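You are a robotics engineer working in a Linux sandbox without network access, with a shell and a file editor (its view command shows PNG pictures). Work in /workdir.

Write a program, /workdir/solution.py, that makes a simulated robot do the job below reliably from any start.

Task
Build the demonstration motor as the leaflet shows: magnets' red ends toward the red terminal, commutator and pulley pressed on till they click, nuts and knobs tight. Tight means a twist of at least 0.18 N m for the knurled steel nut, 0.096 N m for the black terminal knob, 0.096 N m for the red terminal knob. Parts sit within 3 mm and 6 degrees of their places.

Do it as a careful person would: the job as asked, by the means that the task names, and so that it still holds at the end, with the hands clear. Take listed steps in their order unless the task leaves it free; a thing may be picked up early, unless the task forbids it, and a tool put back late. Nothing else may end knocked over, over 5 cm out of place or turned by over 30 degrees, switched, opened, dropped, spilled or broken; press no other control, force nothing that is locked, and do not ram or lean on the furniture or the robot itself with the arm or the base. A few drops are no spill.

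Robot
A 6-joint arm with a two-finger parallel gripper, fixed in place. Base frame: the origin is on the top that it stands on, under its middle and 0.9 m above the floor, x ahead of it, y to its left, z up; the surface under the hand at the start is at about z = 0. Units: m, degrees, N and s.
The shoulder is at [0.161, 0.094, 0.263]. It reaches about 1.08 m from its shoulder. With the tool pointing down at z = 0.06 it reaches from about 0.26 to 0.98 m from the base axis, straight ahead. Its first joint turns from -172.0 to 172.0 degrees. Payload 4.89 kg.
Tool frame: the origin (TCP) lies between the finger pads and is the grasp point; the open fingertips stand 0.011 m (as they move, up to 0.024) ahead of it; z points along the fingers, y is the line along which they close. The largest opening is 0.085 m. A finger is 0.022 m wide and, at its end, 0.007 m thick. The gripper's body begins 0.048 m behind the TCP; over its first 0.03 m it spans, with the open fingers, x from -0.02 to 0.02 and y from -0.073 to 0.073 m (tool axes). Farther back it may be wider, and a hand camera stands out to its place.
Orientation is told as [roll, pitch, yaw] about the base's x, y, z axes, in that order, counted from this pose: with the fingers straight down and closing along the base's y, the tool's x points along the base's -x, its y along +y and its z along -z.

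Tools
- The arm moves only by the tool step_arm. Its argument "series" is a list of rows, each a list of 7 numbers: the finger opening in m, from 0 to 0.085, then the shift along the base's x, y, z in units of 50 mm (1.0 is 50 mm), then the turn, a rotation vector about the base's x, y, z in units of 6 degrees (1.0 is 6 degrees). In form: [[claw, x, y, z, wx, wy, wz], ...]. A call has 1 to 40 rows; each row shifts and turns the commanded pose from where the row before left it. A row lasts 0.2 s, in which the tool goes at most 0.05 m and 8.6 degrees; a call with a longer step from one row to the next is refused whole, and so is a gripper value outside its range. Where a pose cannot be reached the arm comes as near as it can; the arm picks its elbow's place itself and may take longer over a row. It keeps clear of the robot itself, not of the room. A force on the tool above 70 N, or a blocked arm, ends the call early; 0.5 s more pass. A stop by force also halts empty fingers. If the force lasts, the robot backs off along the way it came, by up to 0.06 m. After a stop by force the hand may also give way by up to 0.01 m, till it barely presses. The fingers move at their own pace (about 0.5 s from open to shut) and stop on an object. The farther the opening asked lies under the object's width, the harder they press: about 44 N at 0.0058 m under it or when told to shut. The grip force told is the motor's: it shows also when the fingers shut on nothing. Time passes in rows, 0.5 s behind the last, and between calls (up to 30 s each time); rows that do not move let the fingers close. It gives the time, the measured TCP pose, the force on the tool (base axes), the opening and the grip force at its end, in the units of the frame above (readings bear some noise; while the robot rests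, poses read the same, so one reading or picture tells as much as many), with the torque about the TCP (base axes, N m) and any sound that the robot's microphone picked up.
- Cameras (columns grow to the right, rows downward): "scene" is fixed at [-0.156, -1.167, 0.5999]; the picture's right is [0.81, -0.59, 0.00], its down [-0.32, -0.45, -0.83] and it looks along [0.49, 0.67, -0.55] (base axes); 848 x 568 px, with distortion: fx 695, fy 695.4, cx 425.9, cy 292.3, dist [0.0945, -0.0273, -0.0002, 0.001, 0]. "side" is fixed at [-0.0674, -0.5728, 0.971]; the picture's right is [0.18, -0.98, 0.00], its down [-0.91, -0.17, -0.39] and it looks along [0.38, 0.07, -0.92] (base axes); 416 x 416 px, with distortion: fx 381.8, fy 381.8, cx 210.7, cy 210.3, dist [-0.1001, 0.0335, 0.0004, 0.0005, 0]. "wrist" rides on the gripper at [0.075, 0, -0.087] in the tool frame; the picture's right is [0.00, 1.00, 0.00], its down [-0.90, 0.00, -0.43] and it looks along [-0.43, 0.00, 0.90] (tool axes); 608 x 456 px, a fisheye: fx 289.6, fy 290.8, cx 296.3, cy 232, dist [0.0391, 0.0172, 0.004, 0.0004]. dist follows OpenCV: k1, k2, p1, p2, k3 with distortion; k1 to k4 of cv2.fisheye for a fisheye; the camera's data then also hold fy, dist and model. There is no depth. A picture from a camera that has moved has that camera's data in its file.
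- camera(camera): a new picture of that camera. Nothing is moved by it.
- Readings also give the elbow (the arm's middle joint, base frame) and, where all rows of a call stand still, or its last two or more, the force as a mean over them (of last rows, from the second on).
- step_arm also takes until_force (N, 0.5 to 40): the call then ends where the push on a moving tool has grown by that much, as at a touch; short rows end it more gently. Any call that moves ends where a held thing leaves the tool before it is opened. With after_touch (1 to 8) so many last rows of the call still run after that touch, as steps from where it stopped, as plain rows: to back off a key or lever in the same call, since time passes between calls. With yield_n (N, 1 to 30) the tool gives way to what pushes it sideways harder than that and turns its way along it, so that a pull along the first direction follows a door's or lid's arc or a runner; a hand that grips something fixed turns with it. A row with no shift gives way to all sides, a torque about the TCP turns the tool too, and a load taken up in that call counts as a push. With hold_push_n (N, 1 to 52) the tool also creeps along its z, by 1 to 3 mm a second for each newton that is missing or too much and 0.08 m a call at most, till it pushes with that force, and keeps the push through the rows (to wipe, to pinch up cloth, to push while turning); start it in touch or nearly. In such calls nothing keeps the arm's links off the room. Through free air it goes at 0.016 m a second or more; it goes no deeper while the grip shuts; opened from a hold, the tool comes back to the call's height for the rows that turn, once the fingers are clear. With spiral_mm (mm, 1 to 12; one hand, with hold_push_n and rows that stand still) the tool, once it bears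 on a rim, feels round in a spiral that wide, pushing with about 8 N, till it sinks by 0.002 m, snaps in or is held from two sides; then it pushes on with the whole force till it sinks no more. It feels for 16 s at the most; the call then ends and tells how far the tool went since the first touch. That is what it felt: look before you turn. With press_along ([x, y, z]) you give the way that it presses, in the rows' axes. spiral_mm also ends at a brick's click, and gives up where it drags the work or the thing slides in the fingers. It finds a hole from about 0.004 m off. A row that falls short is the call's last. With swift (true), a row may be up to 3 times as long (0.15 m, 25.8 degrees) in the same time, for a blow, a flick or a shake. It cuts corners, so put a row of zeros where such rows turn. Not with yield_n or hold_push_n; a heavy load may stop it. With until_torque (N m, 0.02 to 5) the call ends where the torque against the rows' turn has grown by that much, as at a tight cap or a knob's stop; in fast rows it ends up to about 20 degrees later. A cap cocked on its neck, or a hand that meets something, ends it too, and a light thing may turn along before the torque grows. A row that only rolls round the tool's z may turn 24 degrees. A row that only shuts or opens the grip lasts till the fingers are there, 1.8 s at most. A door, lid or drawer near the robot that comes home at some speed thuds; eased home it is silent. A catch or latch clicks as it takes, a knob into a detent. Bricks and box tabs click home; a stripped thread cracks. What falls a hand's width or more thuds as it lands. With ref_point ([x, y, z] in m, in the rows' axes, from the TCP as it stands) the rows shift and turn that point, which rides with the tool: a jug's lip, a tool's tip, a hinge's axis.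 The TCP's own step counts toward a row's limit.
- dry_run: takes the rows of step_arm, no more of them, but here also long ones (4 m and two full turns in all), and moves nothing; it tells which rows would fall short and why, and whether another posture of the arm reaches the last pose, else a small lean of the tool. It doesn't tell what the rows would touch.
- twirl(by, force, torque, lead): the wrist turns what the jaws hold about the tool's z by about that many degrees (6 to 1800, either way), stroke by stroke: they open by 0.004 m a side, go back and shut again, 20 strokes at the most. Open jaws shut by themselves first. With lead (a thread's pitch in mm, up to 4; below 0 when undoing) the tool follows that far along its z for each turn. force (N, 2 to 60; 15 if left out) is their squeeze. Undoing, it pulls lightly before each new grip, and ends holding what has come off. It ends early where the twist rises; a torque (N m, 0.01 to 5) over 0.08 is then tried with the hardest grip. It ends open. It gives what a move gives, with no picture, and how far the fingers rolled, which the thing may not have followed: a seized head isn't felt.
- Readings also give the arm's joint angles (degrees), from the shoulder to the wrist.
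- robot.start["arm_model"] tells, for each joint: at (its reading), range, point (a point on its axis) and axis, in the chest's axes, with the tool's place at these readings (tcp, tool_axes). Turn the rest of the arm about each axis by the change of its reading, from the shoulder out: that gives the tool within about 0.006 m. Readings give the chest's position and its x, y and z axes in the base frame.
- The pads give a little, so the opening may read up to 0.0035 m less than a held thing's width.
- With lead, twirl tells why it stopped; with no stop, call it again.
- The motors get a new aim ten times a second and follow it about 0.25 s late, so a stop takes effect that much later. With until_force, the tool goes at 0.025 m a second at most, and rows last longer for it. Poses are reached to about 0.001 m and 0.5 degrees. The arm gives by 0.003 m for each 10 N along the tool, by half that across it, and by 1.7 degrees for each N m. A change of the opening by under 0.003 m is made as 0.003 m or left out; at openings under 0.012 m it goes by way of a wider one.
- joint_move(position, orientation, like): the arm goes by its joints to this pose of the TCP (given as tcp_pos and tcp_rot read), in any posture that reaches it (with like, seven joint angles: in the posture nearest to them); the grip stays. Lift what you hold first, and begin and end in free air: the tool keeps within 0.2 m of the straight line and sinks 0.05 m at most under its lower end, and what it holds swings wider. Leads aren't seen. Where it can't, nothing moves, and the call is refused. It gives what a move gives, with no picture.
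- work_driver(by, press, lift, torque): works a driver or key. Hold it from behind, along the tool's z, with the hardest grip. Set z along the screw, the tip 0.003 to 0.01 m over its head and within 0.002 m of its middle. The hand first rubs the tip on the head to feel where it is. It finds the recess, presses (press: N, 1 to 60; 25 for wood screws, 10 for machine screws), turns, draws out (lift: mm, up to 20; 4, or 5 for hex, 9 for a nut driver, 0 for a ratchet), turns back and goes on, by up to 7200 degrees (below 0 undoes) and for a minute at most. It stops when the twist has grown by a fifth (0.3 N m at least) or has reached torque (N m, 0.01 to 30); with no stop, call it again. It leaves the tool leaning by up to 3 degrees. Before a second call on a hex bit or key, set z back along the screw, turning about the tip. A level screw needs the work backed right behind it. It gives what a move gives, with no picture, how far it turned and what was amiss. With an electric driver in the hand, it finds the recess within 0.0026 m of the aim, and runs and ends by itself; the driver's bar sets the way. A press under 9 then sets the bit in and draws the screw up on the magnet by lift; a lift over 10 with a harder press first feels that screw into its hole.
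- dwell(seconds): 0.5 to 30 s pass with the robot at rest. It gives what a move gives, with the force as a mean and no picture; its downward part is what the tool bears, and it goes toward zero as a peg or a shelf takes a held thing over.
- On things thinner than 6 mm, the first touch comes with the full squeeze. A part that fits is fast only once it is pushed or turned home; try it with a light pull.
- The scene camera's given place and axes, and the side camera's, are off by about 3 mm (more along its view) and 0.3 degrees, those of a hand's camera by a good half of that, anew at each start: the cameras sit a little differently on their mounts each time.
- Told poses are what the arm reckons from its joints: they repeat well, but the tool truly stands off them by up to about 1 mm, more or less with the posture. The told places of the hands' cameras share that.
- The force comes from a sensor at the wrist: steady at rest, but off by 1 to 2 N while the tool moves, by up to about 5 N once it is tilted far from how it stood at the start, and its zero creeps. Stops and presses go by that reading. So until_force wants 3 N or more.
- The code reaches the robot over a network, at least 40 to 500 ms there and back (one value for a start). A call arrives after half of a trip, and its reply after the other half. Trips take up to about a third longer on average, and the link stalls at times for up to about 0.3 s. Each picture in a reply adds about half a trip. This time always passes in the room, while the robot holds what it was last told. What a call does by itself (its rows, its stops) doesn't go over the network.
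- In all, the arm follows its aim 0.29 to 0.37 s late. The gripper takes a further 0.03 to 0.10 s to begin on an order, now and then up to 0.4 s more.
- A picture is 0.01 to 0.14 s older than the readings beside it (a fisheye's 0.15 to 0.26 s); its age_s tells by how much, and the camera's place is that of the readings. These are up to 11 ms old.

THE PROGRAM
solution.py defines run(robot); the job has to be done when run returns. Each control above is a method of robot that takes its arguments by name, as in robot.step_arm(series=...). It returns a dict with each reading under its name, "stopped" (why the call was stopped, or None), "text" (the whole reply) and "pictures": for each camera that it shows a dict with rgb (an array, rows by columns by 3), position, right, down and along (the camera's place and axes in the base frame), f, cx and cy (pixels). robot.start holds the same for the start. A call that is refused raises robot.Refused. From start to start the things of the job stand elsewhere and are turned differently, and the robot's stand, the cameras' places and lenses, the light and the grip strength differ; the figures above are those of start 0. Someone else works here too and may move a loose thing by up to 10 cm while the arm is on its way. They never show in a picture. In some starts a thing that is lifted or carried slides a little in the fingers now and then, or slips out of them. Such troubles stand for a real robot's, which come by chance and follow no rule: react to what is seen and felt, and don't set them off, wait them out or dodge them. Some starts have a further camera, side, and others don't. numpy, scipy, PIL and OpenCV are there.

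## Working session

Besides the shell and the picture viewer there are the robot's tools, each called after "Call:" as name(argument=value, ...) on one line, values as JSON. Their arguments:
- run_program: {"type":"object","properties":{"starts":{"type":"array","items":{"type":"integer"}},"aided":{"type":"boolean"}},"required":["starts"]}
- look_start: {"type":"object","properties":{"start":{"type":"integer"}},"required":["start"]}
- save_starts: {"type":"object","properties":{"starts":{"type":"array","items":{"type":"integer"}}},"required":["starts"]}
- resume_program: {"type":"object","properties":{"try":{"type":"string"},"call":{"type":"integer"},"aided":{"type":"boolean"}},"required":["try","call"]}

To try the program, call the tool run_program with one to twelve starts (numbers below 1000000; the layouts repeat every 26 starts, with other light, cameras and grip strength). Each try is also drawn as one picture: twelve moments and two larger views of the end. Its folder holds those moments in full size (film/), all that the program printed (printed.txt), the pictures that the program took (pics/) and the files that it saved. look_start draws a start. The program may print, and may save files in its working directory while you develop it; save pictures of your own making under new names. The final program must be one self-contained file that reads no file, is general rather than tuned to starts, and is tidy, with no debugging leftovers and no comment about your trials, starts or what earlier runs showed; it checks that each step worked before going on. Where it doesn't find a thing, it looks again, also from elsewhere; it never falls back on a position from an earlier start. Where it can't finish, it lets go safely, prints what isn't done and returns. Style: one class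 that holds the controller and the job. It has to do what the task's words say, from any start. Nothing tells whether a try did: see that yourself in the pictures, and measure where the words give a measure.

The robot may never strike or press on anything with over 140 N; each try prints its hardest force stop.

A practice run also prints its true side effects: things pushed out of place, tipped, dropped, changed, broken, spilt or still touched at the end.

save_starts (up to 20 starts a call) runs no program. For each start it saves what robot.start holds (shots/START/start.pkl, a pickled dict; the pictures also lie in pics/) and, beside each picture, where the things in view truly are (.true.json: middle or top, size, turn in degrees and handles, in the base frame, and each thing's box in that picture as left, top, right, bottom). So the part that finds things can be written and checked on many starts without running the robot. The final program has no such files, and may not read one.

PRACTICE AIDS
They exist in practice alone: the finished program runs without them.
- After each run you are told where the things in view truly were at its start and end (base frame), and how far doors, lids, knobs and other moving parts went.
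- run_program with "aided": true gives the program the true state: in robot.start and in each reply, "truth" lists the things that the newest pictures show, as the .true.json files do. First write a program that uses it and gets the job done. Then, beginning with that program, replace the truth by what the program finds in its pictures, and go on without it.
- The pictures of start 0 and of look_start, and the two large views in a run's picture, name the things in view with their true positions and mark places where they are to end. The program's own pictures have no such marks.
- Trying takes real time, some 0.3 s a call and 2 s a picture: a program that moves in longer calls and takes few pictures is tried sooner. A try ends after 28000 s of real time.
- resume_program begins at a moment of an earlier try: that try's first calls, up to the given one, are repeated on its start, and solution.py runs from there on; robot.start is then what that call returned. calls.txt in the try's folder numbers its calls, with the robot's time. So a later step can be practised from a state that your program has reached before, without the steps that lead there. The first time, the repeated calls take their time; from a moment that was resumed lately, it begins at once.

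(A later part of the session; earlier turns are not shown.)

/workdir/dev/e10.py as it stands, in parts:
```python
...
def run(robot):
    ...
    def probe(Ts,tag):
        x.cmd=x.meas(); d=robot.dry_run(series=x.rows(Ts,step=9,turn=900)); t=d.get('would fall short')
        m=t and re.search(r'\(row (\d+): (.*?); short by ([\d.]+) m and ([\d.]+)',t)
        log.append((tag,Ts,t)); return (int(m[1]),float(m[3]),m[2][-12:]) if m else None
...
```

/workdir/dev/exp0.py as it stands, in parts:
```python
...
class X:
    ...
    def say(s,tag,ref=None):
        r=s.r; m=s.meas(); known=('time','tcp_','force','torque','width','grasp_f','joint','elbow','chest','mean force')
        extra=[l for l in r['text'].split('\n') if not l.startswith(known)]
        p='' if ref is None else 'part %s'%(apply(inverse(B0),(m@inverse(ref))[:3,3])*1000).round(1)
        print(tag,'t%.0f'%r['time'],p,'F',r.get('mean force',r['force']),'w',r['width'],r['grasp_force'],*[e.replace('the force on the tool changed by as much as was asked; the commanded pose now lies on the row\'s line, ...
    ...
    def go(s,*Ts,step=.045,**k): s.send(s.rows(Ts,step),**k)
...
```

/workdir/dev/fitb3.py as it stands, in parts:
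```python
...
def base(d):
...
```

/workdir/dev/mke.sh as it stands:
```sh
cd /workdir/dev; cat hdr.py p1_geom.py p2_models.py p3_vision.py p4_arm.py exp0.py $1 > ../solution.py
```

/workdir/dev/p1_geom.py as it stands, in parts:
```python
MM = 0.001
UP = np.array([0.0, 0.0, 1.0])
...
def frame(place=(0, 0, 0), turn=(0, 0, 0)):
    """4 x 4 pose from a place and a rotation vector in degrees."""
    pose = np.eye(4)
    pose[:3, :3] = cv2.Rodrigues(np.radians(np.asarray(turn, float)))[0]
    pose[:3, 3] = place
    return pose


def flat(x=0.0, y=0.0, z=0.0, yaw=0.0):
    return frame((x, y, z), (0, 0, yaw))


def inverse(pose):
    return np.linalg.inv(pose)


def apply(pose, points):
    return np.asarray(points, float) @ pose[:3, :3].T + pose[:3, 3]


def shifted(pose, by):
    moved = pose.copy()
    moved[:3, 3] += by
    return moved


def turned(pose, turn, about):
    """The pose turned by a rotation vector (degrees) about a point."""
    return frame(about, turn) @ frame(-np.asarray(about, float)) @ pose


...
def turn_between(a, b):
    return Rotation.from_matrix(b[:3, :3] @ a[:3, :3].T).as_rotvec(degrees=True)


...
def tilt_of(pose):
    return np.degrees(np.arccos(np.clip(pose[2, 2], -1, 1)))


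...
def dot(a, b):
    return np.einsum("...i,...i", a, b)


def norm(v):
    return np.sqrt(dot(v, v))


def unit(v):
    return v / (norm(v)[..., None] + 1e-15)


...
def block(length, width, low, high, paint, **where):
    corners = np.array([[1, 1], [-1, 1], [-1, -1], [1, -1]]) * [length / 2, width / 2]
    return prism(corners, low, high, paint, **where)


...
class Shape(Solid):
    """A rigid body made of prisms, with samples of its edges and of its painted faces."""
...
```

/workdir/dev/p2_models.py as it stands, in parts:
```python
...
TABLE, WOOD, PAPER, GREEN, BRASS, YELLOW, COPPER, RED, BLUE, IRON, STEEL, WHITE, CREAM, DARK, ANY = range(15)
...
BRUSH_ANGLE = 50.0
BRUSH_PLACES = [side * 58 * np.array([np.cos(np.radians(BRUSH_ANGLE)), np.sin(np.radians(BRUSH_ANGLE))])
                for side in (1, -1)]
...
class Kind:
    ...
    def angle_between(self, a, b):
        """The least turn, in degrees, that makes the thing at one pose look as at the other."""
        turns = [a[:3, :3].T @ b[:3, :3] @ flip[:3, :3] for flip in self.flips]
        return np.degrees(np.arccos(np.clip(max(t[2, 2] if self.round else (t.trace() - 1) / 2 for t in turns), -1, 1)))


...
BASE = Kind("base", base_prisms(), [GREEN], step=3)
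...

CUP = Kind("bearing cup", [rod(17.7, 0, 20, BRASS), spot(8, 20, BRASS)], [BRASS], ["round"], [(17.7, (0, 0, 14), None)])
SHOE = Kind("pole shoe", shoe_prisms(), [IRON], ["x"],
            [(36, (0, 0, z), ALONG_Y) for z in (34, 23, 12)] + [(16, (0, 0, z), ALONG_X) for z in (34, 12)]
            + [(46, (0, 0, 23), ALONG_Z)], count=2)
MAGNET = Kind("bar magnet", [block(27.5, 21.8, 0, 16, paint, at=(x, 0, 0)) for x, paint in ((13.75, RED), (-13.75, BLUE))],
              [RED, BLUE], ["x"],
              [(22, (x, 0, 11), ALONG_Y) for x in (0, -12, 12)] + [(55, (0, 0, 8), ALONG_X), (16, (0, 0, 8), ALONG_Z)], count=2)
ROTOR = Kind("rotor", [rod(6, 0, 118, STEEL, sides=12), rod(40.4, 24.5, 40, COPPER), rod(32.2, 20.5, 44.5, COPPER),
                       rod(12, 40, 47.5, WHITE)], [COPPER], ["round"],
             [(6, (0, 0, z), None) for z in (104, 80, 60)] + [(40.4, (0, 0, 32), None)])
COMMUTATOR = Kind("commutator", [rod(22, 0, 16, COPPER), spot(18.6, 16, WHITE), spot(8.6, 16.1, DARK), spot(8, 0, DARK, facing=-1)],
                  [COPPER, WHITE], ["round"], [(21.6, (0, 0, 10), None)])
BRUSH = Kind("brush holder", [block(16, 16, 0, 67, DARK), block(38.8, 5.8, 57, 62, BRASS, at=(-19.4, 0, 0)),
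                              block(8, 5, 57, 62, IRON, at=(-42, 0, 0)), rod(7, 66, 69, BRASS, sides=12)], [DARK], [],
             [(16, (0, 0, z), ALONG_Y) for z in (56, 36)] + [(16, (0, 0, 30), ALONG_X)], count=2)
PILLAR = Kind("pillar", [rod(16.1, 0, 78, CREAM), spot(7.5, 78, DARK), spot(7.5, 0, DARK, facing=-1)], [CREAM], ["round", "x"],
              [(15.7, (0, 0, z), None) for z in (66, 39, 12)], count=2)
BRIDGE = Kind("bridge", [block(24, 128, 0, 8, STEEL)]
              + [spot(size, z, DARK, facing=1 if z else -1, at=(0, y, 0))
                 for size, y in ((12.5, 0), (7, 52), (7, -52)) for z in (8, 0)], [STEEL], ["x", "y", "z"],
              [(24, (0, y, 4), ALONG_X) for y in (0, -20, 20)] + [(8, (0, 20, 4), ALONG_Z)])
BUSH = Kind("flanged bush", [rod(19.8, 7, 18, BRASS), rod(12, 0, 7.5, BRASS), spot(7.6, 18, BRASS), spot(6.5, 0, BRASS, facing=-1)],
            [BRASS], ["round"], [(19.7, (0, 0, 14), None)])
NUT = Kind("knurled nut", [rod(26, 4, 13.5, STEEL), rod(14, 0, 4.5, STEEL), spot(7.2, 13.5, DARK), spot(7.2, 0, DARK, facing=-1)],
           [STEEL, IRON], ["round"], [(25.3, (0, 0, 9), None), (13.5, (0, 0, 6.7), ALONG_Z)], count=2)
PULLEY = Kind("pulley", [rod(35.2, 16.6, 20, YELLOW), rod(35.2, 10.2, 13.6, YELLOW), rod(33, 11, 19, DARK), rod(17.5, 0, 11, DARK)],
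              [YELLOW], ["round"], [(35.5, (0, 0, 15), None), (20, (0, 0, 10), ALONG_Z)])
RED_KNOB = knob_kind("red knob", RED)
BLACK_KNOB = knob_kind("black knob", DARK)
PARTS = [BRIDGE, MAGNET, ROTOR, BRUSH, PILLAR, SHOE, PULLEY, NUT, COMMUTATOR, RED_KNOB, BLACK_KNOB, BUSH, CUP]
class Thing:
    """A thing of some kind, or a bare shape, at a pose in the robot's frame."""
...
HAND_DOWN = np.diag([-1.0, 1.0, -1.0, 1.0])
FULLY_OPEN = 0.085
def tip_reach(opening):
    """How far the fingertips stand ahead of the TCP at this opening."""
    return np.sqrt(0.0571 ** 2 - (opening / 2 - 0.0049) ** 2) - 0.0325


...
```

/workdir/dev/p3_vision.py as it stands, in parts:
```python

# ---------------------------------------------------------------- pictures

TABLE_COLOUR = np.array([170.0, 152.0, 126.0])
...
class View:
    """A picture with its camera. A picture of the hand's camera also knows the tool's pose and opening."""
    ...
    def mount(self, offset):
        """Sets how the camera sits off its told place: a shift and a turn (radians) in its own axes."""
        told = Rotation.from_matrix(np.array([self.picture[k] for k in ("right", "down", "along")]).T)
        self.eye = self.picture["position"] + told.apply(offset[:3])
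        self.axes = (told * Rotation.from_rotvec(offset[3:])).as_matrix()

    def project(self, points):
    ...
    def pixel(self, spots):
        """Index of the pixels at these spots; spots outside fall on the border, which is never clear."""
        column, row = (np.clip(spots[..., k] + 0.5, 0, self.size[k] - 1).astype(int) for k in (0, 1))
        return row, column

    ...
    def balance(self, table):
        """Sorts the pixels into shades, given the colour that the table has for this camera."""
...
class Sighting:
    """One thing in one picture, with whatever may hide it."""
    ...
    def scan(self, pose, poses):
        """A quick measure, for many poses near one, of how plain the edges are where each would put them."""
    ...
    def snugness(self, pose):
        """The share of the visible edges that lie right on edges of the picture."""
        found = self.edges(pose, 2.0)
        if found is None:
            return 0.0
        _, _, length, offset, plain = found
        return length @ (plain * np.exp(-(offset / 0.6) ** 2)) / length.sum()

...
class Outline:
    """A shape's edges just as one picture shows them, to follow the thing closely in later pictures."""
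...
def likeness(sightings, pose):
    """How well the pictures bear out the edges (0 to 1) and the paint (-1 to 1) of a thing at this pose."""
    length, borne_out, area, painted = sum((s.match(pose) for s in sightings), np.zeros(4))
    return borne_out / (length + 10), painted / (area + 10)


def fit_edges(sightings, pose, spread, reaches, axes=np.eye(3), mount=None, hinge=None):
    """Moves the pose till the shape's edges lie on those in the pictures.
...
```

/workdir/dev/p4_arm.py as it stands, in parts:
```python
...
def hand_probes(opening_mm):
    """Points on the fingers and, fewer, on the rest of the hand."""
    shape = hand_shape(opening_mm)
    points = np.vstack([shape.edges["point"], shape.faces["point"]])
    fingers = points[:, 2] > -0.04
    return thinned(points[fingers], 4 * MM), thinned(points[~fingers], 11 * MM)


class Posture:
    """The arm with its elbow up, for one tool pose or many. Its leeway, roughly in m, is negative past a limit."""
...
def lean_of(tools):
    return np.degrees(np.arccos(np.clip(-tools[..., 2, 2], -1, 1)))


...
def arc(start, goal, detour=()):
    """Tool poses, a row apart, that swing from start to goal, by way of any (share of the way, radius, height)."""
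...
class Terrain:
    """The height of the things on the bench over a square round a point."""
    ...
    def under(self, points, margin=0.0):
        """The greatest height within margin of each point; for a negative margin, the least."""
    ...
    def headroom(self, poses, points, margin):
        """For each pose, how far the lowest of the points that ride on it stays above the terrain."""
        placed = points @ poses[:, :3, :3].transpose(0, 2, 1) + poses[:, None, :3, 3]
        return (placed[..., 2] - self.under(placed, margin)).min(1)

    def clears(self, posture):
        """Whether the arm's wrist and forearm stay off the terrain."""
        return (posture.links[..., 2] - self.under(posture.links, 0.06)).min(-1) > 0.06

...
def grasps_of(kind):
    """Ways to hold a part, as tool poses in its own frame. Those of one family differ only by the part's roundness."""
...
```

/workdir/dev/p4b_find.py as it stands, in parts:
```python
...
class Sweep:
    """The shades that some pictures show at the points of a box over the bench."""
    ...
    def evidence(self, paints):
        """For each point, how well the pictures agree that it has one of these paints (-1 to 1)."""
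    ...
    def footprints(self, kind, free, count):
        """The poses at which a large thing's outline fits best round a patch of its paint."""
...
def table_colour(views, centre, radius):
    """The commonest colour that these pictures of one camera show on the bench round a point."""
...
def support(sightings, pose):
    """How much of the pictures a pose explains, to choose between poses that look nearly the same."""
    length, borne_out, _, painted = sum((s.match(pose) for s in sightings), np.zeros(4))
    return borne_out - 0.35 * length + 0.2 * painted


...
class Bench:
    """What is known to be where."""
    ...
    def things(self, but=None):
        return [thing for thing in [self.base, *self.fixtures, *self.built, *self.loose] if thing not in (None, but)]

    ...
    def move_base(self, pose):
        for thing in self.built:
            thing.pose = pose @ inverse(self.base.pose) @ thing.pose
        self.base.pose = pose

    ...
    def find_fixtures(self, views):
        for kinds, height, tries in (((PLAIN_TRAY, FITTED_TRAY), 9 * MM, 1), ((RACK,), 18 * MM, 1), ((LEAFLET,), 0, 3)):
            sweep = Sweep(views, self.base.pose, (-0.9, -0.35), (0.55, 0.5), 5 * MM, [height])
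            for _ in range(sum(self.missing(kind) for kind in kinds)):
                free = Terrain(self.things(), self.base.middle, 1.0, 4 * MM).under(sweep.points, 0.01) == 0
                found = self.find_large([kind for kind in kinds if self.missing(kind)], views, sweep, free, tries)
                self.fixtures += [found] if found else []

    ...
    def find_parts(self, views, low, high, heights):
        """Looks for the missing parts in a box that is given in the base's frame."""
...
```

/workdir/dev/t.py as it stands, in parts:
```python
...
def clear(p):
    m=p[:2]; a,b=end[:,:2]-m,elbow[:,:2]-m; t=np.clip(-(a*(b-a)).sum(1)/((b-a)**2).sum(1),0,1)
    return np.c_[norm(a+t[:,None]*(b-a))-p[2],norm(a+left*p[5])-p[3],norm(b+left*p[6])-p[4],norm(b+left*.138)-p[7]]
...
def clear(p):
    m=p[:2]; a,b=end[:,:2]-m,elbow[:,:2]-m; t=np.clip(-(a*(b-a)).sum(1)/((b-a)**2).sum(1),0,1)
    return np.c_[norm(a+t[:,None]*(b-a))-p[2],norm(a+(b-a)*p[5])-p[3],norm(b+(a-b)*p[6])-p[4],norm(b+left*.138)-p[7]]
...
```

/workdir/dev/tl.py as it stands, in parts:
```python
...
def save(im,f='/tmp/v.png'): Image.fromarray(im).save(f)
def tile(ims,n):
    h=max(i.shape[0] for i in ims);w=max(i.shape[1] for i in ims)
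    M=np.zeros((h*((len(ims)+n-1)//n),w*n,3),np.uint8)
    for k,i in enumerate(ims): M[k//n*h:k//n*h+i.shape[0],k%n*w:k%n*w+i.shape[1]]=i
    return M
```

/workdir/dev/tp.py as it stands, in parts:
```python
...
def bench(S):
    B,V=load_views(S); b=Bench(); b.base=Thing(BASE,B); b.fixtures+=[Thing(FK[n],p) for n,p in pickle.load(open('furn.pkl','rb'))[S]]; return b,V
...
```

```bash
cd /workdir/dev; cat tf.py | head -12; cat > tc.py <<'EOF'
from tp import *
ims=[]
for S in (28,31,33,35,39,41):
    b,V=bench(S)
    sw=Sweep(V,b.base.pose,(-.55,-.42),(.55,.3),.003,[.01]); ev=sw.evidence([TABLE])[...,0]
    pts=sw.points[:,:,0]; acc=np.zeros(pts.shape); w=np.zeros(pts.shape[:2])
    for v in V:
        px=v.pixel(v.project(pts)); k=v.clear[px]/norm(pts-v.eye)**6; acc+=v.balanced[px]*k[...,None]; w+=k
    im=(acc/(w[...,None]+1e-9)).clip(0,255).astype(np.uint8).transpose(1,0,2)[::-1]
    e=((ev.T[::-1]+1)*127).astype(np.uint8)
    ims+=[im,np.dstack([e]*3)]
save(tile(ims,4))
EOF
python3 tc.py
```

```text
from data import *
R=pickle.load(open('cal.pkl','rb'))
def load_views(S):
    _,V=views(S); c=R[S]
    for v in V: v.mount(c['mount']); v.balance(c['table'])
    return c['B'],V
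def best_views(V,p,n):
    return sorted([v for v in V if v.sees(p)],key=lambda v:norm(v.eye-p))[:n]
if __name__=='__main__':
  out_all={}
  for S in STARTS[:int(sys.argv[1])]:
    B,V=load_views(S); t0=time.time(); out=[]
```

View /tmp/v.png

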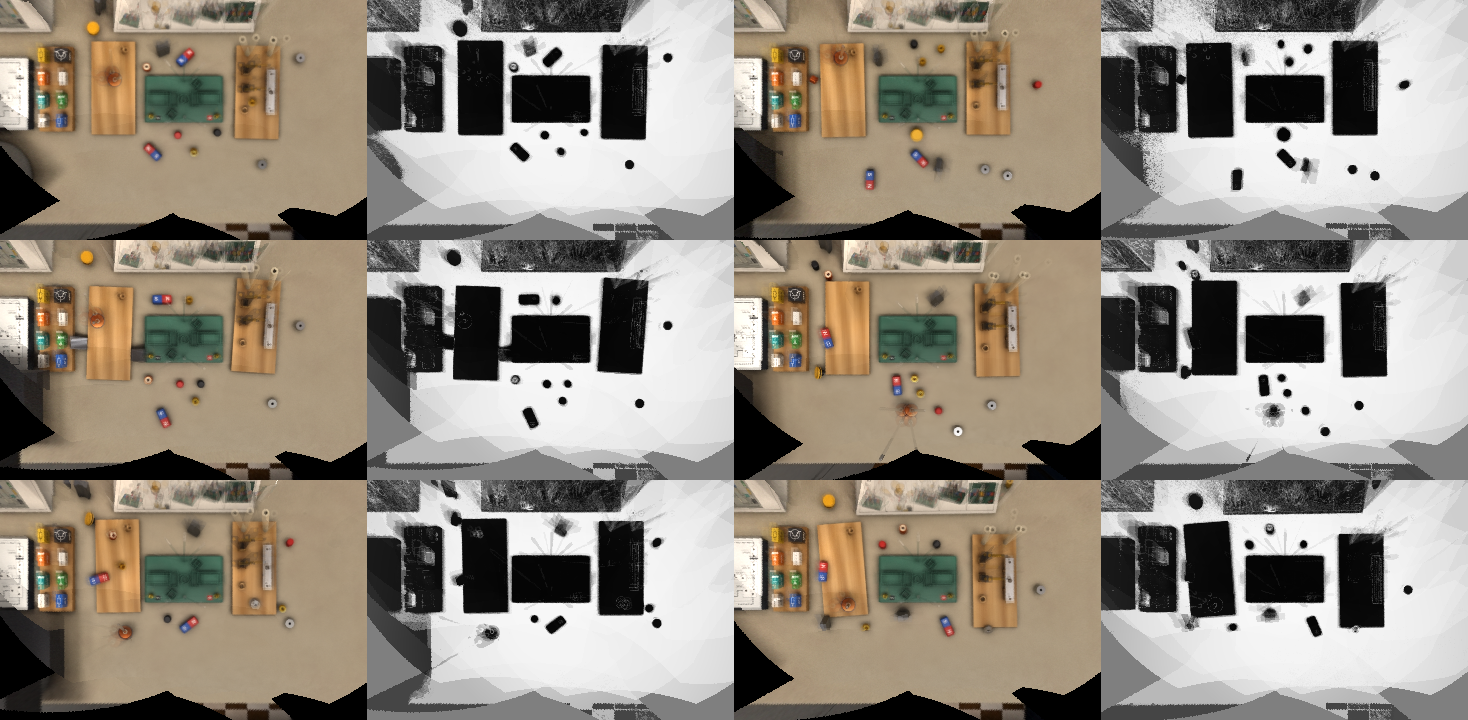

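```bash
cd /workdir/dev; cat > p5_job.py <<'EOF'


# ---------------------------------------------------------------- the leaflet's steps

class Step:
    """One part going to its place, in the base's frame (mm).

    at: where its underside is when it is let go. rims: the heights at which it would be caught if it missed.
    on_shaft, pressed: it is threaded on the rotor's shaft, pushed till it clicks. swing: it goes in tipped back by this
    angle and is then stood up. tight: the height to which it is then screwed down, and the twist (N m) that it needs.
    """

    def __init__(self, name, kind, at, rims, yaw=0, on_shaft=False, pressed=False, swing=0, tight=None):
        self.name, self.kind, self.on_shaft, self.pressed, self.swing = name, kind, on_shaft, pressed, swing
        self.pose = flat(*np.multiply(at, MM), yaw)
        self.rim = (rims[0] - at[2]) * MM
        self.slack = min(2.5, (rims[-1] - at[2]) / 2) * MM
        self.thread, self.twist = ((at[2] - tight[0]) * MM, tight[1]) if tight else (0, 0)
        self.part = None


def leaflet_steps():
    return [Step("bearing cup", CUP, (0, 0, 20), [26.2]),
            Step("first pole shoe", SHOE, (29, 0, 20), [26.2]),
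            Step("second pole shoe", SHOE, (-29, 0, 20), [26.2], yaw=180),
            Step("first magnet", MAGNET, (74, 0, 38), [42.2]),
            Step("second magnet", MAGNET, (-74, 0, 38), [42.2]),
            Step("rotor", ROTOR, (0, 0, 24), [40]),
            Step("commutator", COMMUTATOR, (0, 0, 71.5), [142], on_shaft=True, pressed=True),
            Step("first brush holder", BRUSH, (*BRUSH_PLACES[0], 20), [30.2], yaw=BRUSH_ANGLE, swing=4),
            Step("second brush holder", BRUSH, (*BRUSH_PLACES[1], 20), [30.2], yaw=BRUSH_ANGLE + 180, swing=4),
            Step("first pillar", PILLAR, (0, 52, 20), [121.5]),
            Step("second pillar", PILLAR, (0, -52, 20), [121.5]),
            Step("bridge", BRIDGE, (0, 0, 98), [142, 121.5], on_shaft=True),
            Step("flanged bush", BUSH, (0, 0, 99), [142, 106], on_shaft=True),
            Step("first nut", NUT, (0, 52, 110.5), [121.5], tight=(106, 0.18)),
            Step("second nut", NUT, (0, -52, 110.5), [121.5], tight=(106, 0.18)),
            Step("pulley", PULLEY, (0, 0, 130), [142], on_shaft=True, pressed=True),
            Step("red knob", RED_KNOB, (96, -48, 34.2), [39.7], tight=(28, 0.096)),
            Step("black knob", BLACK_KNOB, (-96, -48, 34.2), [39.7], tight=(28, 0.096))]


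Plan = namedtuple("Plan", "cost part width pick gap goal")


class Setback(Exception):
    """Something went otherwise than planned, and the step has to be taken up again."""


# ---------------------------------------------------------------- the controller and the job

class MotorBuilder:
    ATTEMPTS = 12
    CAMERA, GAZE = np.array([0.075, 0.0, -0.087]), np.array([-0.2, 0.0, 0.98])
    BACK_OFF = frame((0, 0, -0.035))
    HOVER, CLEARANCE = 0.012, 0.02
    GIVE = 0.0003
    PICK_GAPS, DROP_GAPS = (12 * MM, 7 * MM), (8 * MM, 4 * MM)
    UNSEEN = Shape([block(2400, 1400, 0, 120, ANY), block(2400, 500, 0, 280, ANY, at=(0, 430, 0))], step=200)
    SURVEY = np.array([(-0.25, -0.17, 0), (-0.05, -0.19, 0), (0.15, -0.19, 0), (0.33, -0.08, 0), (0.3, 0.2, 0),
                       (0.11, 0.14, 0), (-0.09, 0.14, 0), (-0.28, 0.24, 0), (-0.25, 0.03, 0)])
    SLIDES = np.array([frame((x * MM, 0, z * MM), (0, turn, 0)) for x in np.arange(-7, 7.1, 0.5)
                       for z in np.arange(-2, 10.1, 0.5) for turn in (-8, -4, 0, 4, 8)])

    def __init__(self, robot):
        self.robot, self.reading, self.opening = robot, robot.start, FULLY_OPEN
        self.steps, self.bench = leaflet_steps(), Bench()
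        self.mount, self.table = np.zeros(6), TABLE_COLOUR
        self.held = self.hold = self.outline = self.width = None
        self.free_force, self.heard = np.zeros(3), ""
        self.lost, self.failed = [], []

    def say(self, text):
        print(f"{self.reading['time']:5.0f} s  {text}")

    # ------------------------------------------------------------ the job

    def build(self):
        todo = list(self.steps)
        try:
            self.persist(self.take_stock)
            while todo:
                self.persist(self.carry_out, todo[0])
                self.say(f"{todo.pop(0).name}: done")
            todo = self.out_of_place()
        except Setback as setback:
            self.say(f"giving up: {setback}")
        self.withdraw()
        self.say("not done: " + ", ".join(step.name for step in todo) if todo else "the motor is built")

    def persist(self, action, *arguments):
        for _ in range(self.ATTEMPTS):
            try:
                return action(*arguments)
            except Setback as setback:
                self.say(setback)
        raise Setback("too many setbacks")

    def carry_out(self, step):
        if step.part is None:
            self.bring(step)
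        if step.twist:
            self.screw_down(step)

    def bring(self, step):
        if self.held:
            self.set_down()
        for _ in range(4):
            parts = self.candidates(step.kind)
            seated = [part for part in parts if self.sits(part, step) and not step.pressed]
            if seated:
                self.bench.loose.remove(seated[0])
                return self.record(step, seated[0])
            plan = self.direct_plan(parts, step)
            if plan:
                break
            self.rearrange(parts)
        else:
            raise Setback(f"no way found to take the {step.kind.name} to its place")
        self.pick(plan)
        gap = self.insert(step, inverse(self.bench.base.pose) @ plan.goal)
        self.record(step, self.held)
        self.release(gap)
        if not self.stands(step.part) and not step.pressed:
            self.take_back(step)
            raise Setback(f"the {step.name} isn't in its place")

    def record(self, step, part):
        step.part = part
        self.bench.built.append(part)

    def take_back(self, step):
        self.bench.built.remove(step.part)
        self.lost.append(step.part.middle)
        step.part = None

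    def sits(self, part, step):
        place = Thing(step.kind, self.bench.base.pose @ step.pose)
        return norm(part.middle - place.middle) < 2.5 * MM and step.kind.angle_between(part.pose, place.pose) < 5

    def out_of_place(self):
        """Looks the motor over and returns the steps whose parts aren't seen where they belong."""
        views = self.look_round(self.bench.base.middle, 0.09, 0.24)
        self.locate_base(views)
        return [step for step in self.steps if not self.bench.confirms(step.part, views)]

    def withdraw(self):
        for action in (self.set_down, self.stand_clear):
            try:
                action()
            except Setback as setback:
                self.say(setback)

    def stand_clear(self):
        self.travel(self.viewpoint(self.tool[:3, 3] * [1, 1, 0], 0.36), self.opening)

    # ------------------------------------------------------------ looking

    def look(self):
        view = View(self.robot.camera(camera="wrist")["pictures"]["wrist"], self.tool, self.reading["width"])
        view.mount(self.mount)
        view.balance(self.table)
        return view

    def viewpoint(self, point, distance, roll=0):
        """A free pose from which the hand's camera looks down on a point, as nearly as asked."""
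        leans = [np.eye(4)] + [flat(yaw=way) @ frame(turn=(lean, 0, 0)) for lean in (12, 24, 36, 48) for way in range(0, 360, 45)]
        tools = np.array([lean @ flat(yaw=yaw) @ HAND_DOWN for lean in leans for yaw in range(0, 360, 15)] * 6)
        farther = np.repeat([0, -0.04, 0.03, 0.06, 0.1, 0.15], len(tools) // 6)
        tools[:, :3, 3] = point - dot(tools[:, :3, :3], (self.CAMERA + (distance + farther[:, None]) * self.GAZE)[:, None])
        posture, terrain = Posture(tools), self.overview()
        cost = lean_of(tools) / 15 + np.abs(farther) / 0.03 + np.abs(posture.roll - roll) / 40 + self.mistrust(tools)
        order = np.argsort(cost)
        for tool in tools[order[((posture.leeway > 0.02) & terrain.clears(posture))[order]]]:
            if terrain.headroom(tool[None], self.probes(FULLY_OPEN), 0.02)[0] > self.CLEARANCE:
                return tool
        return None

    def look_at(self, points, distance, rolls=(0,)):
        """Pictures of those of the points that the camera can be brought over."""
        views = []
        for point, roll in product(points, rolls):
            tool = self.viewpoint(point, distance, roll)
            if tool is not None:
                self.travel(tool, FULLY_OPEN)
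                views.append(self.look())
        return views

    def look_round(self, point, radius, distance):
        first = np.random.default_rng(round(self.reading["time"])).uniform(0, 90)
        return self.look_at([point + apply(flat(yaw=first + yaw), (radius, 0, 0)) for yaw in range(0, 360, 90)], distance)

    def take_stock(self):
        """Finds the base, how the hand's camera sits, the furniture and the parts."""
        bench = self.bench = Bench()
        views = self.find_base()
        views += self.look_at([bench.base.middle], 0.25, rolls=(80, 0, -80))
        pose = fit_edges([Sighting(bench.base, view) for view in views], bench.base.pose, (4, 4, 0, 0, 0, 2),
                         (6, 4, 3, 2, 2, 1.5), mount=self.mount)
        bench.move_base(pose)
        bench.fixtures.pop()
        bench.find_fixtures(views)
        self.survey(views)

    def find_base(self):
        """Finds the base from high up and returns the pictures that show it. The rest of the bench counts as filled."""
        rough = [View(picture, self.tool if name == "wrist" else None) for name, picture in self.robot.start["pictures"].items()]
        for view in rough:
            view.balance(table_colour([view], np.zeros(3), 1.0))
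        for bearing in (0, -60, 60):
            for guess in Sweep(rough, np.eye(4), (-1.1, -1.1), (1.1, 1.1), 6 * MM, [0.02]).footprints(BASE, True, 2):
                guess = guess @ flat(yaw=180 * (inverse(guess)[1, 3] > 0))
                self.bench.fixtures.append(Thing(self.UNSEEN, guess))
                views = self.look_at(apply(guess, [(x, 0, 0) for x in (-0.35, 0, 0.3)]), 0.43)
                unseen = self.bench.fixtures.pop()
                self.table = table_colour(views, guess[:3, 3], 0.4) if views else TABLE_COLOUR
                for view in views:
                    view.balance(self.table)
                self.bench.base = self.bench.find_base(views, guess)
                if self.bench.base:
                    self.bench.fixtures.append(unseen)
                    return views
            rough += self.look_at([apply(flat(yaw=bearing), (0.6, 0, 0))], 0.5)
        raise Setback("the base wasn't found")

    def survey(self, views=(), offset=(0, 0, 0)):
        views = [*views, *self.look_at(apply(self.bench.base.pose, self.SURVEY + offset), 0.27)]
        self.bench.review(views)
        self.bench.find_parts(views, self.bench.LOW, self.bench.HIGH, np.arange(0.008, 0.05, 0.009))

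    def search(self, point, reach, distance):
        """Looks round a point and brings what is known there up to date."""
        views = self.look_round(point * [1, 1, 0] + UP * min(point[2], self.overview().under(point, 0.02)), distance / 3, distance)
        self.locate_base(views)
        self.bench.review(views)
        centre = apply(inverse(self.bench.base.pose), point)[:2]
        top = Terrain(self.bench.built, point, reach, 4 * MM).heights.max()
        self.bench.find_parts(views, centre - reach, centre + reach, np.arange(0.008, max(top + 0.02, 0.05), 0.009))

    def candidates(self, kind):
        """The loose parts of a kind, once whatever was lost from sight has been looked for."""
        while self.lost:
            count = len(self.bench.loose)
            self.search(self.lost[-1], 0.15, 0.23)
            self.lost.pop()
            self.say(f"parts found on looking round: {len(self.bench.loose) - count}")
        for offset in ((0, 0, 0), (0.06, 0.05, 0), (-0.06, -0.05, 0)):
            for part in [part for part in self.bench.loose if part.kind is kind and part.doubtful]:
                self.inspect(part)
            parts = [part for part in self.bench.loose if part.kind is kind]
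            if parts:
                return parts
            self.survey(offset=offset)
        raise Setback(f"no {kind.name} was found")

    def inspect(self, part):
        """Finds a part anew from close by."""
        self.bench.forget(part)
        self.search(part.middle, 0.03, 0.16)
        self.bench.outlines.clear()
        for found in self.bench.loose:
            found.doubtful &= bool(norm(found.middle - part.middle) > 0.03)

    def locate_base(self, views):
        """Follows the base, and the rotor on it. Returns whether the base was seen."""
        base = self.bench.base
        others = self.bench.things(but=base) + [self.held] * bool(self.held)
        sightings = [Sighting(base, view, others) for view in views if norm(view.eye - base.middle) < 0.35]
        pose = fit_edges(sightings, shifted(base.pose, -UP * base.pose[2, 3]), (2, 2, 0.5, 0, 0, 1), (5, 3, 2, 1.5))
        if likeness(sightings, pose)[0] < 0.3:
            return False
        self.bench.move_base(pose)
        return True

    def locate_rotor(self, views):
        """Till the bush holds it, the rotor leans as it likes. Returns where its top is."""
        parts = {part.kind: part for part in self.bench.built}
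        rotor, upright = parts[ROTOR], self.bench.base.pose @ next(step.pose for step in self.steps if step.kind is ROTOR)
        others = self.bench.things(but=rotor) + [self.held] * bool(self.held)
        sightings = [Sighting(rotor, view, others) for view in views]
        most = 1 if BUSH in parts else 3 if BRIDGE in parts else 7
        poses = np.array([upright @ frame(turn=(x, y, 0)) for x, y in product(np.arange(-most, most + 0.1, 1 / 3), repeat=2)])
        starts = poses[np.argsort(-sum(sighting.scan(upright, poses) for sighting in sightings))[:4]]
        fits = [fit_edges(sightings, start, (0.5, 0.5, 0.3, 1, 1, 0), (3, 2, 1.5), hinge=np.zeros(3)) for start in starts]
        rotor.pose = max(fits, key=lambda pose: support(sightings, pose))
        if COMMUTATOR in parts:
            parts[COMMUTATOR].pose = rotor.pose @ flat(z=(parts[COMMUTATOR].pose - rotor.pose)[2, 3])
        return apply(rotor.pose, UP * ROTOR.shape.high[2])

    def stands(self, part):
        """Whether a part that has just been let go is seen to be in its place."""
        views = [self.look()]
        for roll in (-60, 60, None):
            self.locate_base(views)
            if part.kind in (ROTOR, COMMUTATOR):
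                self.locate_rotor(views)
            if self.bench.confirms(part, views):
                return True
            views += self.look_at([part.middle], 0.17, [roll]) if roll else []
        return False

    def follow(self, view):
        """Finds how the held part has slid in the fingers."""
        part, tool = self.held, view.tool
        sighting = Sighting(Thing(self.outline, part.pose), view, self.bench.things(), held=True)
        slid = tool @ self.SLIDES @ inverse(tool) @ part.pose
        starts = [part.pose, *slid[np.argsort(-sighting.scan(part.pose, slid))[:6]]]
        fits = [fit_edges([sighting], start, (2, 0.5, 2, 0.5, 2, 0.5), (2.5, 2, 1.5, 1), tool[:3, :3]) for start in starts]
        pose = fits[np.argmax([sighting.snugness(fit) + 0.08 * (fit is fits[0]) for fit in fits])]
        if norm(apply(pose, part.shape.points) - apply(part.pose, part.shape.points)).max() > 0.8 * MM:
            part.pose, self.hold = pose, inverse(pose) @ tool

    # ------------------------------------------------------------ planning

    def mistrust(self, tools):
        """A fine for poses like those that have led to nothing."""
        return sum((4.0 * (norm(tools[:, :3, 3] - tool[:3, 3]) < 0.015) * (dot(tools[:, :3, :3], tool[:3, :3]).sum(1) > 2.9)
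                    for tool in self.failed), np.zeros(len(tools)))

    def rate(self, part, poses, holds, widths, gaps, most_lean):
        """For a part at each pose and each hold on it: what it costs to have the hand there, and how far it can open."""
        terrain, overview = Terrain(self.bench.things(but=part), poses[0][:3, 3]), self.overview(but=part)
        costs, openings = np.full((len(poses), len(holds)), np.inf), np.zeros((len(poses), len(holds)))
        for pose, cost, opening in zip(poses, costs, openings):
            tools, itself = pose @ holds, Terrain([Thing(part.kind, pose)], pose[:3, 3], 0.14)
            backed, posture = tools @ self.BACK_OFF, Posture(tools)
            leeway = np.minimum(posture.leeway, Posture(shifted_all(backed, UP * 0.03)).leeway)
            able = (lean_of(tools) < most_lean) & (leeway > 0.002) & overview.clears(posture)
            for width, (rank, gap) in product(np.unique(widths), enumerate(gaps)):
                some = np.flatnonzero(able & (widths == width) & (cost > 1.5 * rank))
                room = terrain.room(tools[some], (width, width + gap))
                some, room = some[room > 0], room[room > 0]
                room = np.minimum(room, terrain.room(backed[some], [width + gap])) * itself.room(backed[some], [width + gap], 1)
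                fine = np.array([np.inf, 4, 1.5, 0])[room] + 1.5 * rank
                better = fine < cost[some]
                cost[some[better]], opening[some[better]] = fine[better], gap
            cost += 0.08 * lean_of(tools) + 80 * (0.03 - leeway).clip(0) + 0.004 * np.abs(posture.roll) + self.mistrust(tools)
        return costs, openings

    def plan(self, part, goals, most_lean):
        """The best way to take a part so that it can be let go at one of these poses, or None."""
        grasps, best = grasps_of(part.kind), None
        for pick_lean in (16, 70):
            (picks,), (gaps,) = self.rate(part, [part.pose], grasps.tool, grasps.width, self.PICK_GAPS, pick_lean)
            picks += grasps.cost
            order = np.argsort(picks)
            families, firsts = np.unique(grasps.family[order], return_index=True)
            taken = order[firsts][np.searchsorted(families, grasps.family)]
            some = np.flatnonzero(np.isfinite(picks[taken]))
            if len(some):
                totals = self.rate(part, goals, grasps.tool[some], grasps.width[some], self.DROP_GAPS, most_lean)[0] + picks[taken[some]]
                goal, drop = np.unravel_index(totals.argmin(), totals.shape)
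                pick = taken[some[drop]]
                if np.isfinite(totals[goal, drop]):
                    best = Plan(totals[goal, drop], part, grasps.width[pick], part.pose @ grasps.tool[pick], gaps[pick],
                                goals[goal] @ grasps.tool[some[drop]] @ inverse(grasps.tool[pick]))
            if best and best.cost < 7:
                break
        return best

    def direct_plan(self, parts, step):
        goals = [self.bench.base.pose @ step.pose @ flip for flip in step.kind.flips]
        most_lean = 10 if step.pressed else 60 if step.kind is ROTOR else 25
        plans = [self.plan(part, goals, most_lean) for part in parts if part.kind.tilt(part.pose) < 5 or part.kind is ROTOR]
        return min(filter(None, plans), key=lambda plan: plan.cost, default=None)

    def resting_places(self, part, rest):
        """Poses for a part in this rest, on a clear spot of the bench that is easy to reach."""
        spots = apply(self.bench.base.pose, np.mgrid[-0.26:0.36:0.02, -0.27:-0.1:0.02, 0:1].reshape(3, -1).T) * [1, 1, 0]
        terrain = self.overview(but=part, unseen=False)
        room = sum(terrain.under(spots, margin) == 0 for margin in (0.03, 0.05, 0.07, 0.09, 0.12))
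        ease = np.abs(norm((spots - Posture.SHOULDER)[:, :2]) - 0.55)
        spot = spots[np.argmax(room - 8 * ease - norm(spots - part.middle))]
        return [flat(*spot, yaw) @ rest for yaw in range(0, 360, 30)]

    def rearrange(self, parts):
        """Stands a part up on the clear bench; where that can't be done at once, turns it nearer to standing."""
        for rest, part in product(sorted(parts[0].kind.rests, key=parts[0].kind.tilt), parts):
            goals = self.resting_places(part, rest)
            goals = goals[:1] if part.kind.round and tilt_of(rest) < 1 else goals
            plan = self.plan(part, [goal @ flip for goal in goals for flip in part.kind.flips], 70)
            if plan:
                self.say(f"moving the {part.kind.name} to where it can be taken better")
                self.pick(plan)
                return self.set_down()
        for part in parts:
            part.doubtful = True
        raise Setback(f"the {parts[0].kind.name} can't be taken where it lies")

    # ------------------------------------------------------------ handling

    def pick(self, plan):
        part, grasp = plan.part, inverse(plan.part.pose) @ plan.pick
        self.travel(shifted(plan.pick @ self.BACK_OFF, UP * 0.03), plan.width + plan.gap)
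        view = self.look()
        self.lost += [thing.middle for thing in self.bench.review([view])]
        if self.lost:
            raise Setback("something isn't where it was")
        tool = part.pose @ grasp
        if self.feel(tool @ self.BACK_OFF, tool, force=6) and norm((self.tool - tool)[:3, 3]) > 2 * MM:
            self.abandon(part, tool, "the hand met something")
        self.set_fingers(0)
        if abs(self.reading["width"] - plan.width) > 2.5 * MM:
            self.set_fingers(plan.width + plan.gap)
            self.abandon(part, tool, "the fingers didn't close on it as they should")
        self.bench.loose.remove(part)
        sighting = Sighting(part, self.look(), self.bench.things(), held=True)
        tilt = 0 if part.kind.tilt(part.pose) < 5 else 3
        part.pose = fit_edges([sighting], part.pose, (2, 2, tilt / 2, tilt, tilt, tilt if part.kind.round else 2), (5, 4, 3, 2, 1.5))
        self.held, self.hold, self.width = part, inverse(part.pose) @ self.tool, plan.width
        self.outline, self.heard = Outline(sighting, part.pose), ""

    def abandon(self, part, tool, why):
        self.failed.append(tool)
        part.doubtful = True
        self.feel(self.tool @ self.BACK_OFF, force=15)
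        raise Setback(f"taking the {part.kind.name}: {why}")

    def carrying(self, goal, lift):
        """The tool's pose that has the held part so far over a pose in the base's frame."""
        return shifted(self.bench.base.pose @ goal, UP * lift) @ self.hold

    def lift_over(self, goal):
        return (self.held.middle - apply(self.bench.base.pose @ goal, self.held.shape.middle))[2]

    def take_aim(self, step, goal):
        """Looks at the base and the held part. Returns how far the fingers can open once it is in its place."""
        view = self.look()
        self.free_force = self.force
        self.follow(view)
        if not self.locate_base([view]) and not self.find_moved_base([view]):
            raise Setback("the base isn't where it was")
        costs, gaps = self.rate(self.held, [self.bench.base.pose @ goal], self.hold[None], np.array([self.width]), self.DROP_GAPS, 70)
        if np.isinf(costs[0, 0]):
            raise Setback(f"as the {step.kind.name} is held, the hand has no room at its place")
        return gaps[0, 0]

    def find_moved_base(self, views):
        found = self.bench.find_base(views, self.bench.base.pose)
        if found:
            self.bench.move_base(found.pose)
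        return bool(found)

    def insert(self, step, goal):
        """Takes the held part to its place. Returns how far the fingers can open there."""
        entry = turned(goal, step.pose[:3, 1] * step.swing, step.pose[:3, 3])
        hover = step.rim + self.HOVER * (2 if step.on_shaft else 1)
        self.travel(self.carrying(entry, hover), land=False)
        if self.lift_over(entry) > hover + 0.015:
            self.take_aim(step, goal)
            self.move(self.carrying(entry, self.lift_over(entry)))
        for _ in range(4):
            self.feel(self.carrying(entry, hover), force=8)
            gap = self.take_aim(step, goal)
            if self.thread(step, goal) if step.on_shaft else self.approach(step, entry):
                if self.lower(step, entry):
                    self.finish(step, goal)
                    return gap
            self.say(f"the {step.name} didn't go in")
            self.move(shifted(self.tool, UP * (hover - self.lift_over(entry))), pace=0.01)
        raise Setback(f"the {step.name} won't go in as it is held")

    def approach(self, step, goal):
        self.move(self.carrying(goal, step.rim + 6 * MM), pace=0.01)
        return True

    def thread(self, step, goal):
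        """Slips the held part over the shaft's top, wherever that leans, and brings the shaft upright with it."""
        views = []
        for side in (1, -1):
            self.move(shifted(self.carrying(goal, step.rim + 2 * self.HOVER), side * 0.04 * unit(self.tool[:3, 1] * [1, 1, 0])))
            views.append(self.look())
        self.follow(views[-1])
        self.locate_base(views)
        aside = (self.locate_rotor(views) - self.bench.base.pose[:3, 3]) * [1, 1, 0]
        self.move(shifted(self.carrying(goal, step.rim + 0.01), aside), shifted(self.carrying(goal, step.rim + 0.005), aside), pace=0.01)
        self.feel(shifted(self.carrying(goal, step.rim - 6 * MM), aside), force=4)
        if self.lift_over(goal) > step.rim - 3 * MM:
            if not any(part.kind is BRIDGE for part in self.bench.built):
                return False
            self.spiral()
        else:
            self.move(self.carrying(goal, self.lift_over(goal)), pace=0.003)
        return True

    def lower(self, step, goal):
        """Lets the held part down till it bears, feeling for the way in where it is caught. Returns whether it is in."""
        for spirals_left in (2, 1, 0):
            self.feel(shifted(self.tool, -UP * (self.lift_over(goal) + 8 * MM)))
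            self.follow(self.look())
            if self.lift_over(goal) < step.slack + 2 * MM * step.pressed:
                return True
            if spirals_left:
                self.spiral()
        return False

    def spiral(self):
        self.send(self.still(3), hold_push_n=10, spiral_mm=4, press_along=[0, 0, -1])
        self.ease_off()

    def finish(self, step, goal):
        """Stands up a part that went in tipped, and presses on one that has to click."""
        if step.swing:
            self.ease_off()
            self.move(self.carrying(goal, 1.5 * MM), pace=0.002)
            self.feel(self.carrying(goal, -5 * MM))
        for push in (28, 36, 44, None) if step.pressed else ():
            if "snap" in self.heard or "click" in self.heard:
                break
            if push is None:
                self.ease_off()
                raise Setback(f"the {step.name} didn't click")
            self.send(self.still(8), hold_push_n=push, press_along=[0, 0, -1])

    def ease_off(self):
        push = (self.force - self.free_force)[2]
        if push > 2:
            self.move(shifted(self.tool, UP * self.GIVE * (push - 1)))

    def release(self, gap):
        self.ease_off()
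        self.held = None
        self.set_fingers(self.width + gap)
        self.move(self.tool @ self.BACK_OFF)

    def set_down(self):
        """Puts the held part, if any, on the clear bench, as nearly upright as the hold allows."""
        part = self.held
        for rest in sorted(part.kind.rests, key=part.kind.tilt) if part else ():
            goals = [goal @ flip for goal in self.resting_places(part, rest) for flip in part.kind.flips]
            if part.kind.round:
                goals = [goal @ flat(yaw=spin) for goal in goals for spin in range(0, 360, 360 if tilt_of(rest) < 1 else 30)]
            costs, gaps = self.rate(part, goals, self.hold[None], np.array([self.width]), self.PICK_GAPS, 70)
            if np.isfinite(costs.min()):
                goal = goals[costs.argmin()]
                self.travel(shifted(goal, UP * self.CLEARANCE) @ self.hold)
                self.free_force = self.force
                self.follow(self.look())
                self.feel(shifted(goal, UP * 0.01) @ self.hold, shifted(goal, -UP * 8 * MM) @ self.hold, force=4)
                part.doubtful = True
                self.bench.loose.append(part)
                return self.release(gaps[costs.argmin(), 0])
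        if part:
            self.feel(shifted(self.tool, -UP * self.tool[2, 3]), force=4)
            self.lost.append(part.middle)
            self.release(self.PICK_GAPS[0])

    def free_stroke(self, step):
        """Where the hand can grip a part on its thread, and how far it can turn from there without meeting anything."""
        width, point, _ = step.kind.pinches[0]
        place = self.bench.base.pose @ step.pose
        tools = np.array([place @ flat(0, 0, point[2] - 4 * MM + tip_reach(width), -yaw) @ HAND_DOWN for yaw in range(0, 360, 5)])
        tools = tools[np.argsort(Posture(tools).roll)]
        terrain = Terrain(self.bench.things(but=step.part), place[:3, 3])
        room = terrain.room(shifted_all(tools, -UP * step.thread), (width, width + 0.011)) * (Posture(tools).leeway > 0.002)
        for needed, least in ((3, 90), (2, 45), (1, 20)):
            runs = np.split(np.arange(len(tools)), np.flatnonzero(room < needed))
            run = max(runs, key=len)[1:]
            if 5 * (len(run) - 1) >= least:
                run = run[max(0, len(run) - 33) // 2:][:33]
                return tools[run[0]], 5 * (len(run) - 1)
        raise Setback(f"the hand has no room to turn the {step.name}")

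    def screw_down(self, step):
        part, width = step.part, step.kind.pinches[0][0]
        start, stroke = self.free_stroke(step)
        sunk = np.clip((self.bench.base.pose @ step.pose - part.pose)[2, 3], 0, step.thread)
        self.travel(shifted(start, -UP * sunk) @ self.BACK_OFF, width + 0.01)
        self.feel(shifted(start, -UP * sunk), force=6)
        for _ in range(int(360 * (step.thread / MM / 0.7 + 2) / stroke)):
            lead = 1.0 if (start - self.tool)[2, 3] < step.thread else 0.1
            self.reading = self.robot.twirl(by=stroke, force=15, torque=1.5 * step.twist, lead=lead)
            self.opening = width + 0.01
            if self.reading["stopped"]:
                break
            self.move(*arc(self.tool, shifted(start, UP * (self.tool - start)[2, 3]))[1:], pace=0.045)
        tight = "torque asked for" in (self.reading["stopped"] or "")
        self.move(self.tool @ self.BACK_OFF)
        part.pose = shifted(self.bench.base.pose @ step.pose, -UP * step.thread)
        if not self.stands(part):
            self.take_back(step)
            raise Setback(f"the {step.name} isn't down on its seat")
        if not tight:
            raise Setback(f"the {step.name} isn't tight yet")

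    # ------------------------------------------------------------ moving

    @property
    def tool(self):
        pose = frame(self.reading["tcp_pos"])
        pose[:3, :3] = Rotation.from_euler("xyz", self.reading["tcp_rot"], degrees=True).as_matrix()
        return pose @ HAND_DOWN

    @property
    def force(self):
        return np.array(self.reading.get("mean force", self.reading["force"]))

    def rows(self, poses, pace, start=None):
        """Rows that lead the tool through these poses; a pose given twice makes it pause."""
        rows, last = [], self.tool if start is None else start
        for pose in poses:
            shift, turn = (pose - last)[:3, 3], turn_between(last, pose)
            count = int(max(norm(shift) / pace, norm(turn) / 8.5)) + 1
            rows += [[self.opening, *(shift / count / 0.05).tolist(), *(turn / count / 6).tolist()]] * count
            last = pose
        return rows

    def still(self, count):
        return [[self.opening, 0, 0, 0, 0, 0, 0]] * count

    def send(self, rows, **options):
        """Runs rows and returns whether something stopped them."""
        for first in range(0, len(rows), 40):
            self.reading = self.robot.step_arm(series=rows[first:first + 40], **options)
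            self.heard += str(self.reading.get("heard", ""))
            if self.held:
                self.held.pose = self.tool @ inverse(self.hold)
                if "left the tool" in (self.reading["stopped"] or "") or self.reading["width"] < 2.5 * MM:
                    part, self.held = self.held, None
                    self.lost.append(part.middle)
                    raise Setback(f"the {part.kind.name} slipped out of the fingers")
            if self.reading["stopped"]:
                return True
        return False

    def move(self, *poses, pace=0.02):
        if self.send(self.rows(poses, pace) + self.still(1)):
            raise Setback("the hand was stopped on its way")

    def feel(self, *poses, force=5):
        """Moves gently till something is touched, and returns whether it was."""
        return self.send(self.rows(poses, 0.005), until_force=force)

    def set_fingers(self, opening):
        self.opening = float(np.clip(opening, 0, FULLY_OPEN))
        self.send(self.still(2))

    def overview(self, but=None, unseen=True):
        """The whole bench as a coarse terrain; with unseen, nowhere lower than a part that hasn't been found."""
        terrain = Terrain(self.bench.things(but), Posture.SHOULDER, 1.2, 4 * MM)
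        missing = [kind for kind in PARTS if self.bench.missing(kind) > bool(self.held and self.held.kind is kind)]
        if unseen and but is None:
            terrain.heights = terrain.heights.clip(max((kind.shape.high[2] + 0.01 for kind in missing), default=0))
        return terrain

    def probes(self, opening):
        """Points on the hand and on what it holds, in the tool frame."""
        if self.held:
            return np.vstack([*hand_probes(round(self.width / MM)), apply(inverse(self.hold), self.held.shape.probes)])
        return np.vstack([*hand_probes(round(self.reading["width"] / MM)), *hand_probes(round(opening / MM))])

    def route(self, goal, opening):
        """Poses that lead to a place over the goal, above everything on the bench and within the arm's reach."""
        start, terrain, probes = self.tool, self.overview(), self.probes(opening)
        spared = min(0, Posture(start).leeway - 0.004)
        detours = [[(share, radius, height) for share in shares] for shares in ((0.5,), (0, 0.5), (0.5, 1), (0, 1))
                   for radius in (0.6, 0.75, 0.45, 0.83, 0.88) for height in (0.1, 0.25)]
        for detour in [[]] + detours:
            poses = arc(start, goal, detour)
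            lack = (self.CLEARANCE - terrain.headroom(poses, probes, 0.02)).clip(0)
            along = np.r_[0, np.cumsum(norm(np.diff(poses[:, :3, 3], axis=0)))]
            poses[:, 2, 3] += (lack - np.abs(along[:, None] - along)).max(1)
            posture = Posture(poses)
            if posture.leeway.min() < spared or np.abs(np.diff(posture.roll)).max() > 90 or not terrain.clears(posture).all():
                continue
            if posture.leeway.min() > 0.015 or self.reaches([*poses[::1 + len(poses) // 36], poses[-1], goal]):
                return poses
        self.failed.append(goal)
        raise Setback("the arm has no way there")

    def reaches(self, poses):
        rows = [[self.opening, *((b - a)[:3, 3] / 0.05).tolist(), *(turn_between(a, b) / 6).tolist()]
                for a, b in zip([self.tool, *poses], poses)]
        return not self.robot.dry_run(series=rows).get("would fall short")

    def travel(self, goal, opening=0, land=True):
        """Rises, swings over the bench and comes down on the goal. An empty hand takes the opening on its way."""
        poses = self.route(goal, opening)
        goal = goal if land else poses[-1]
        rows = self.rows([poses[0], poses[0]], 0.02)
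        self.opening = 0.0 if self.held else float(opening)
        rows += self.rows([*poses[1:], poses[-1]], 0.049, poses[0]) + self.rows([goal, goal], 0.02, poses[-1])
        if self.send(rows):
            self.failed.append(goal)
            self.lost.append(self.tool[:3, 3])
            raise Setback("the hand was stopped on its way")
        if norm((self.tool - goal)[:3, 3]) > 5 * MM:
            self.failed.append(goal)
            raise Setback("the arm fell short")


def run(robot):
    MotorBuilder(robot).build()
EOF
python3 - <<'EOF'
import re
s=open('p1_geom.py').read()
s=s.replace("""    moved[:3, 3] += by
""","""    moved[..., :3, 3] += by
""")
open('p1_geom.py','w').write(s)
s=open('p5_job.py').read().replace('shifted_all','shifted')
open('p5_job.py','w').write(s)
EOF
```

```text
(no output)
```

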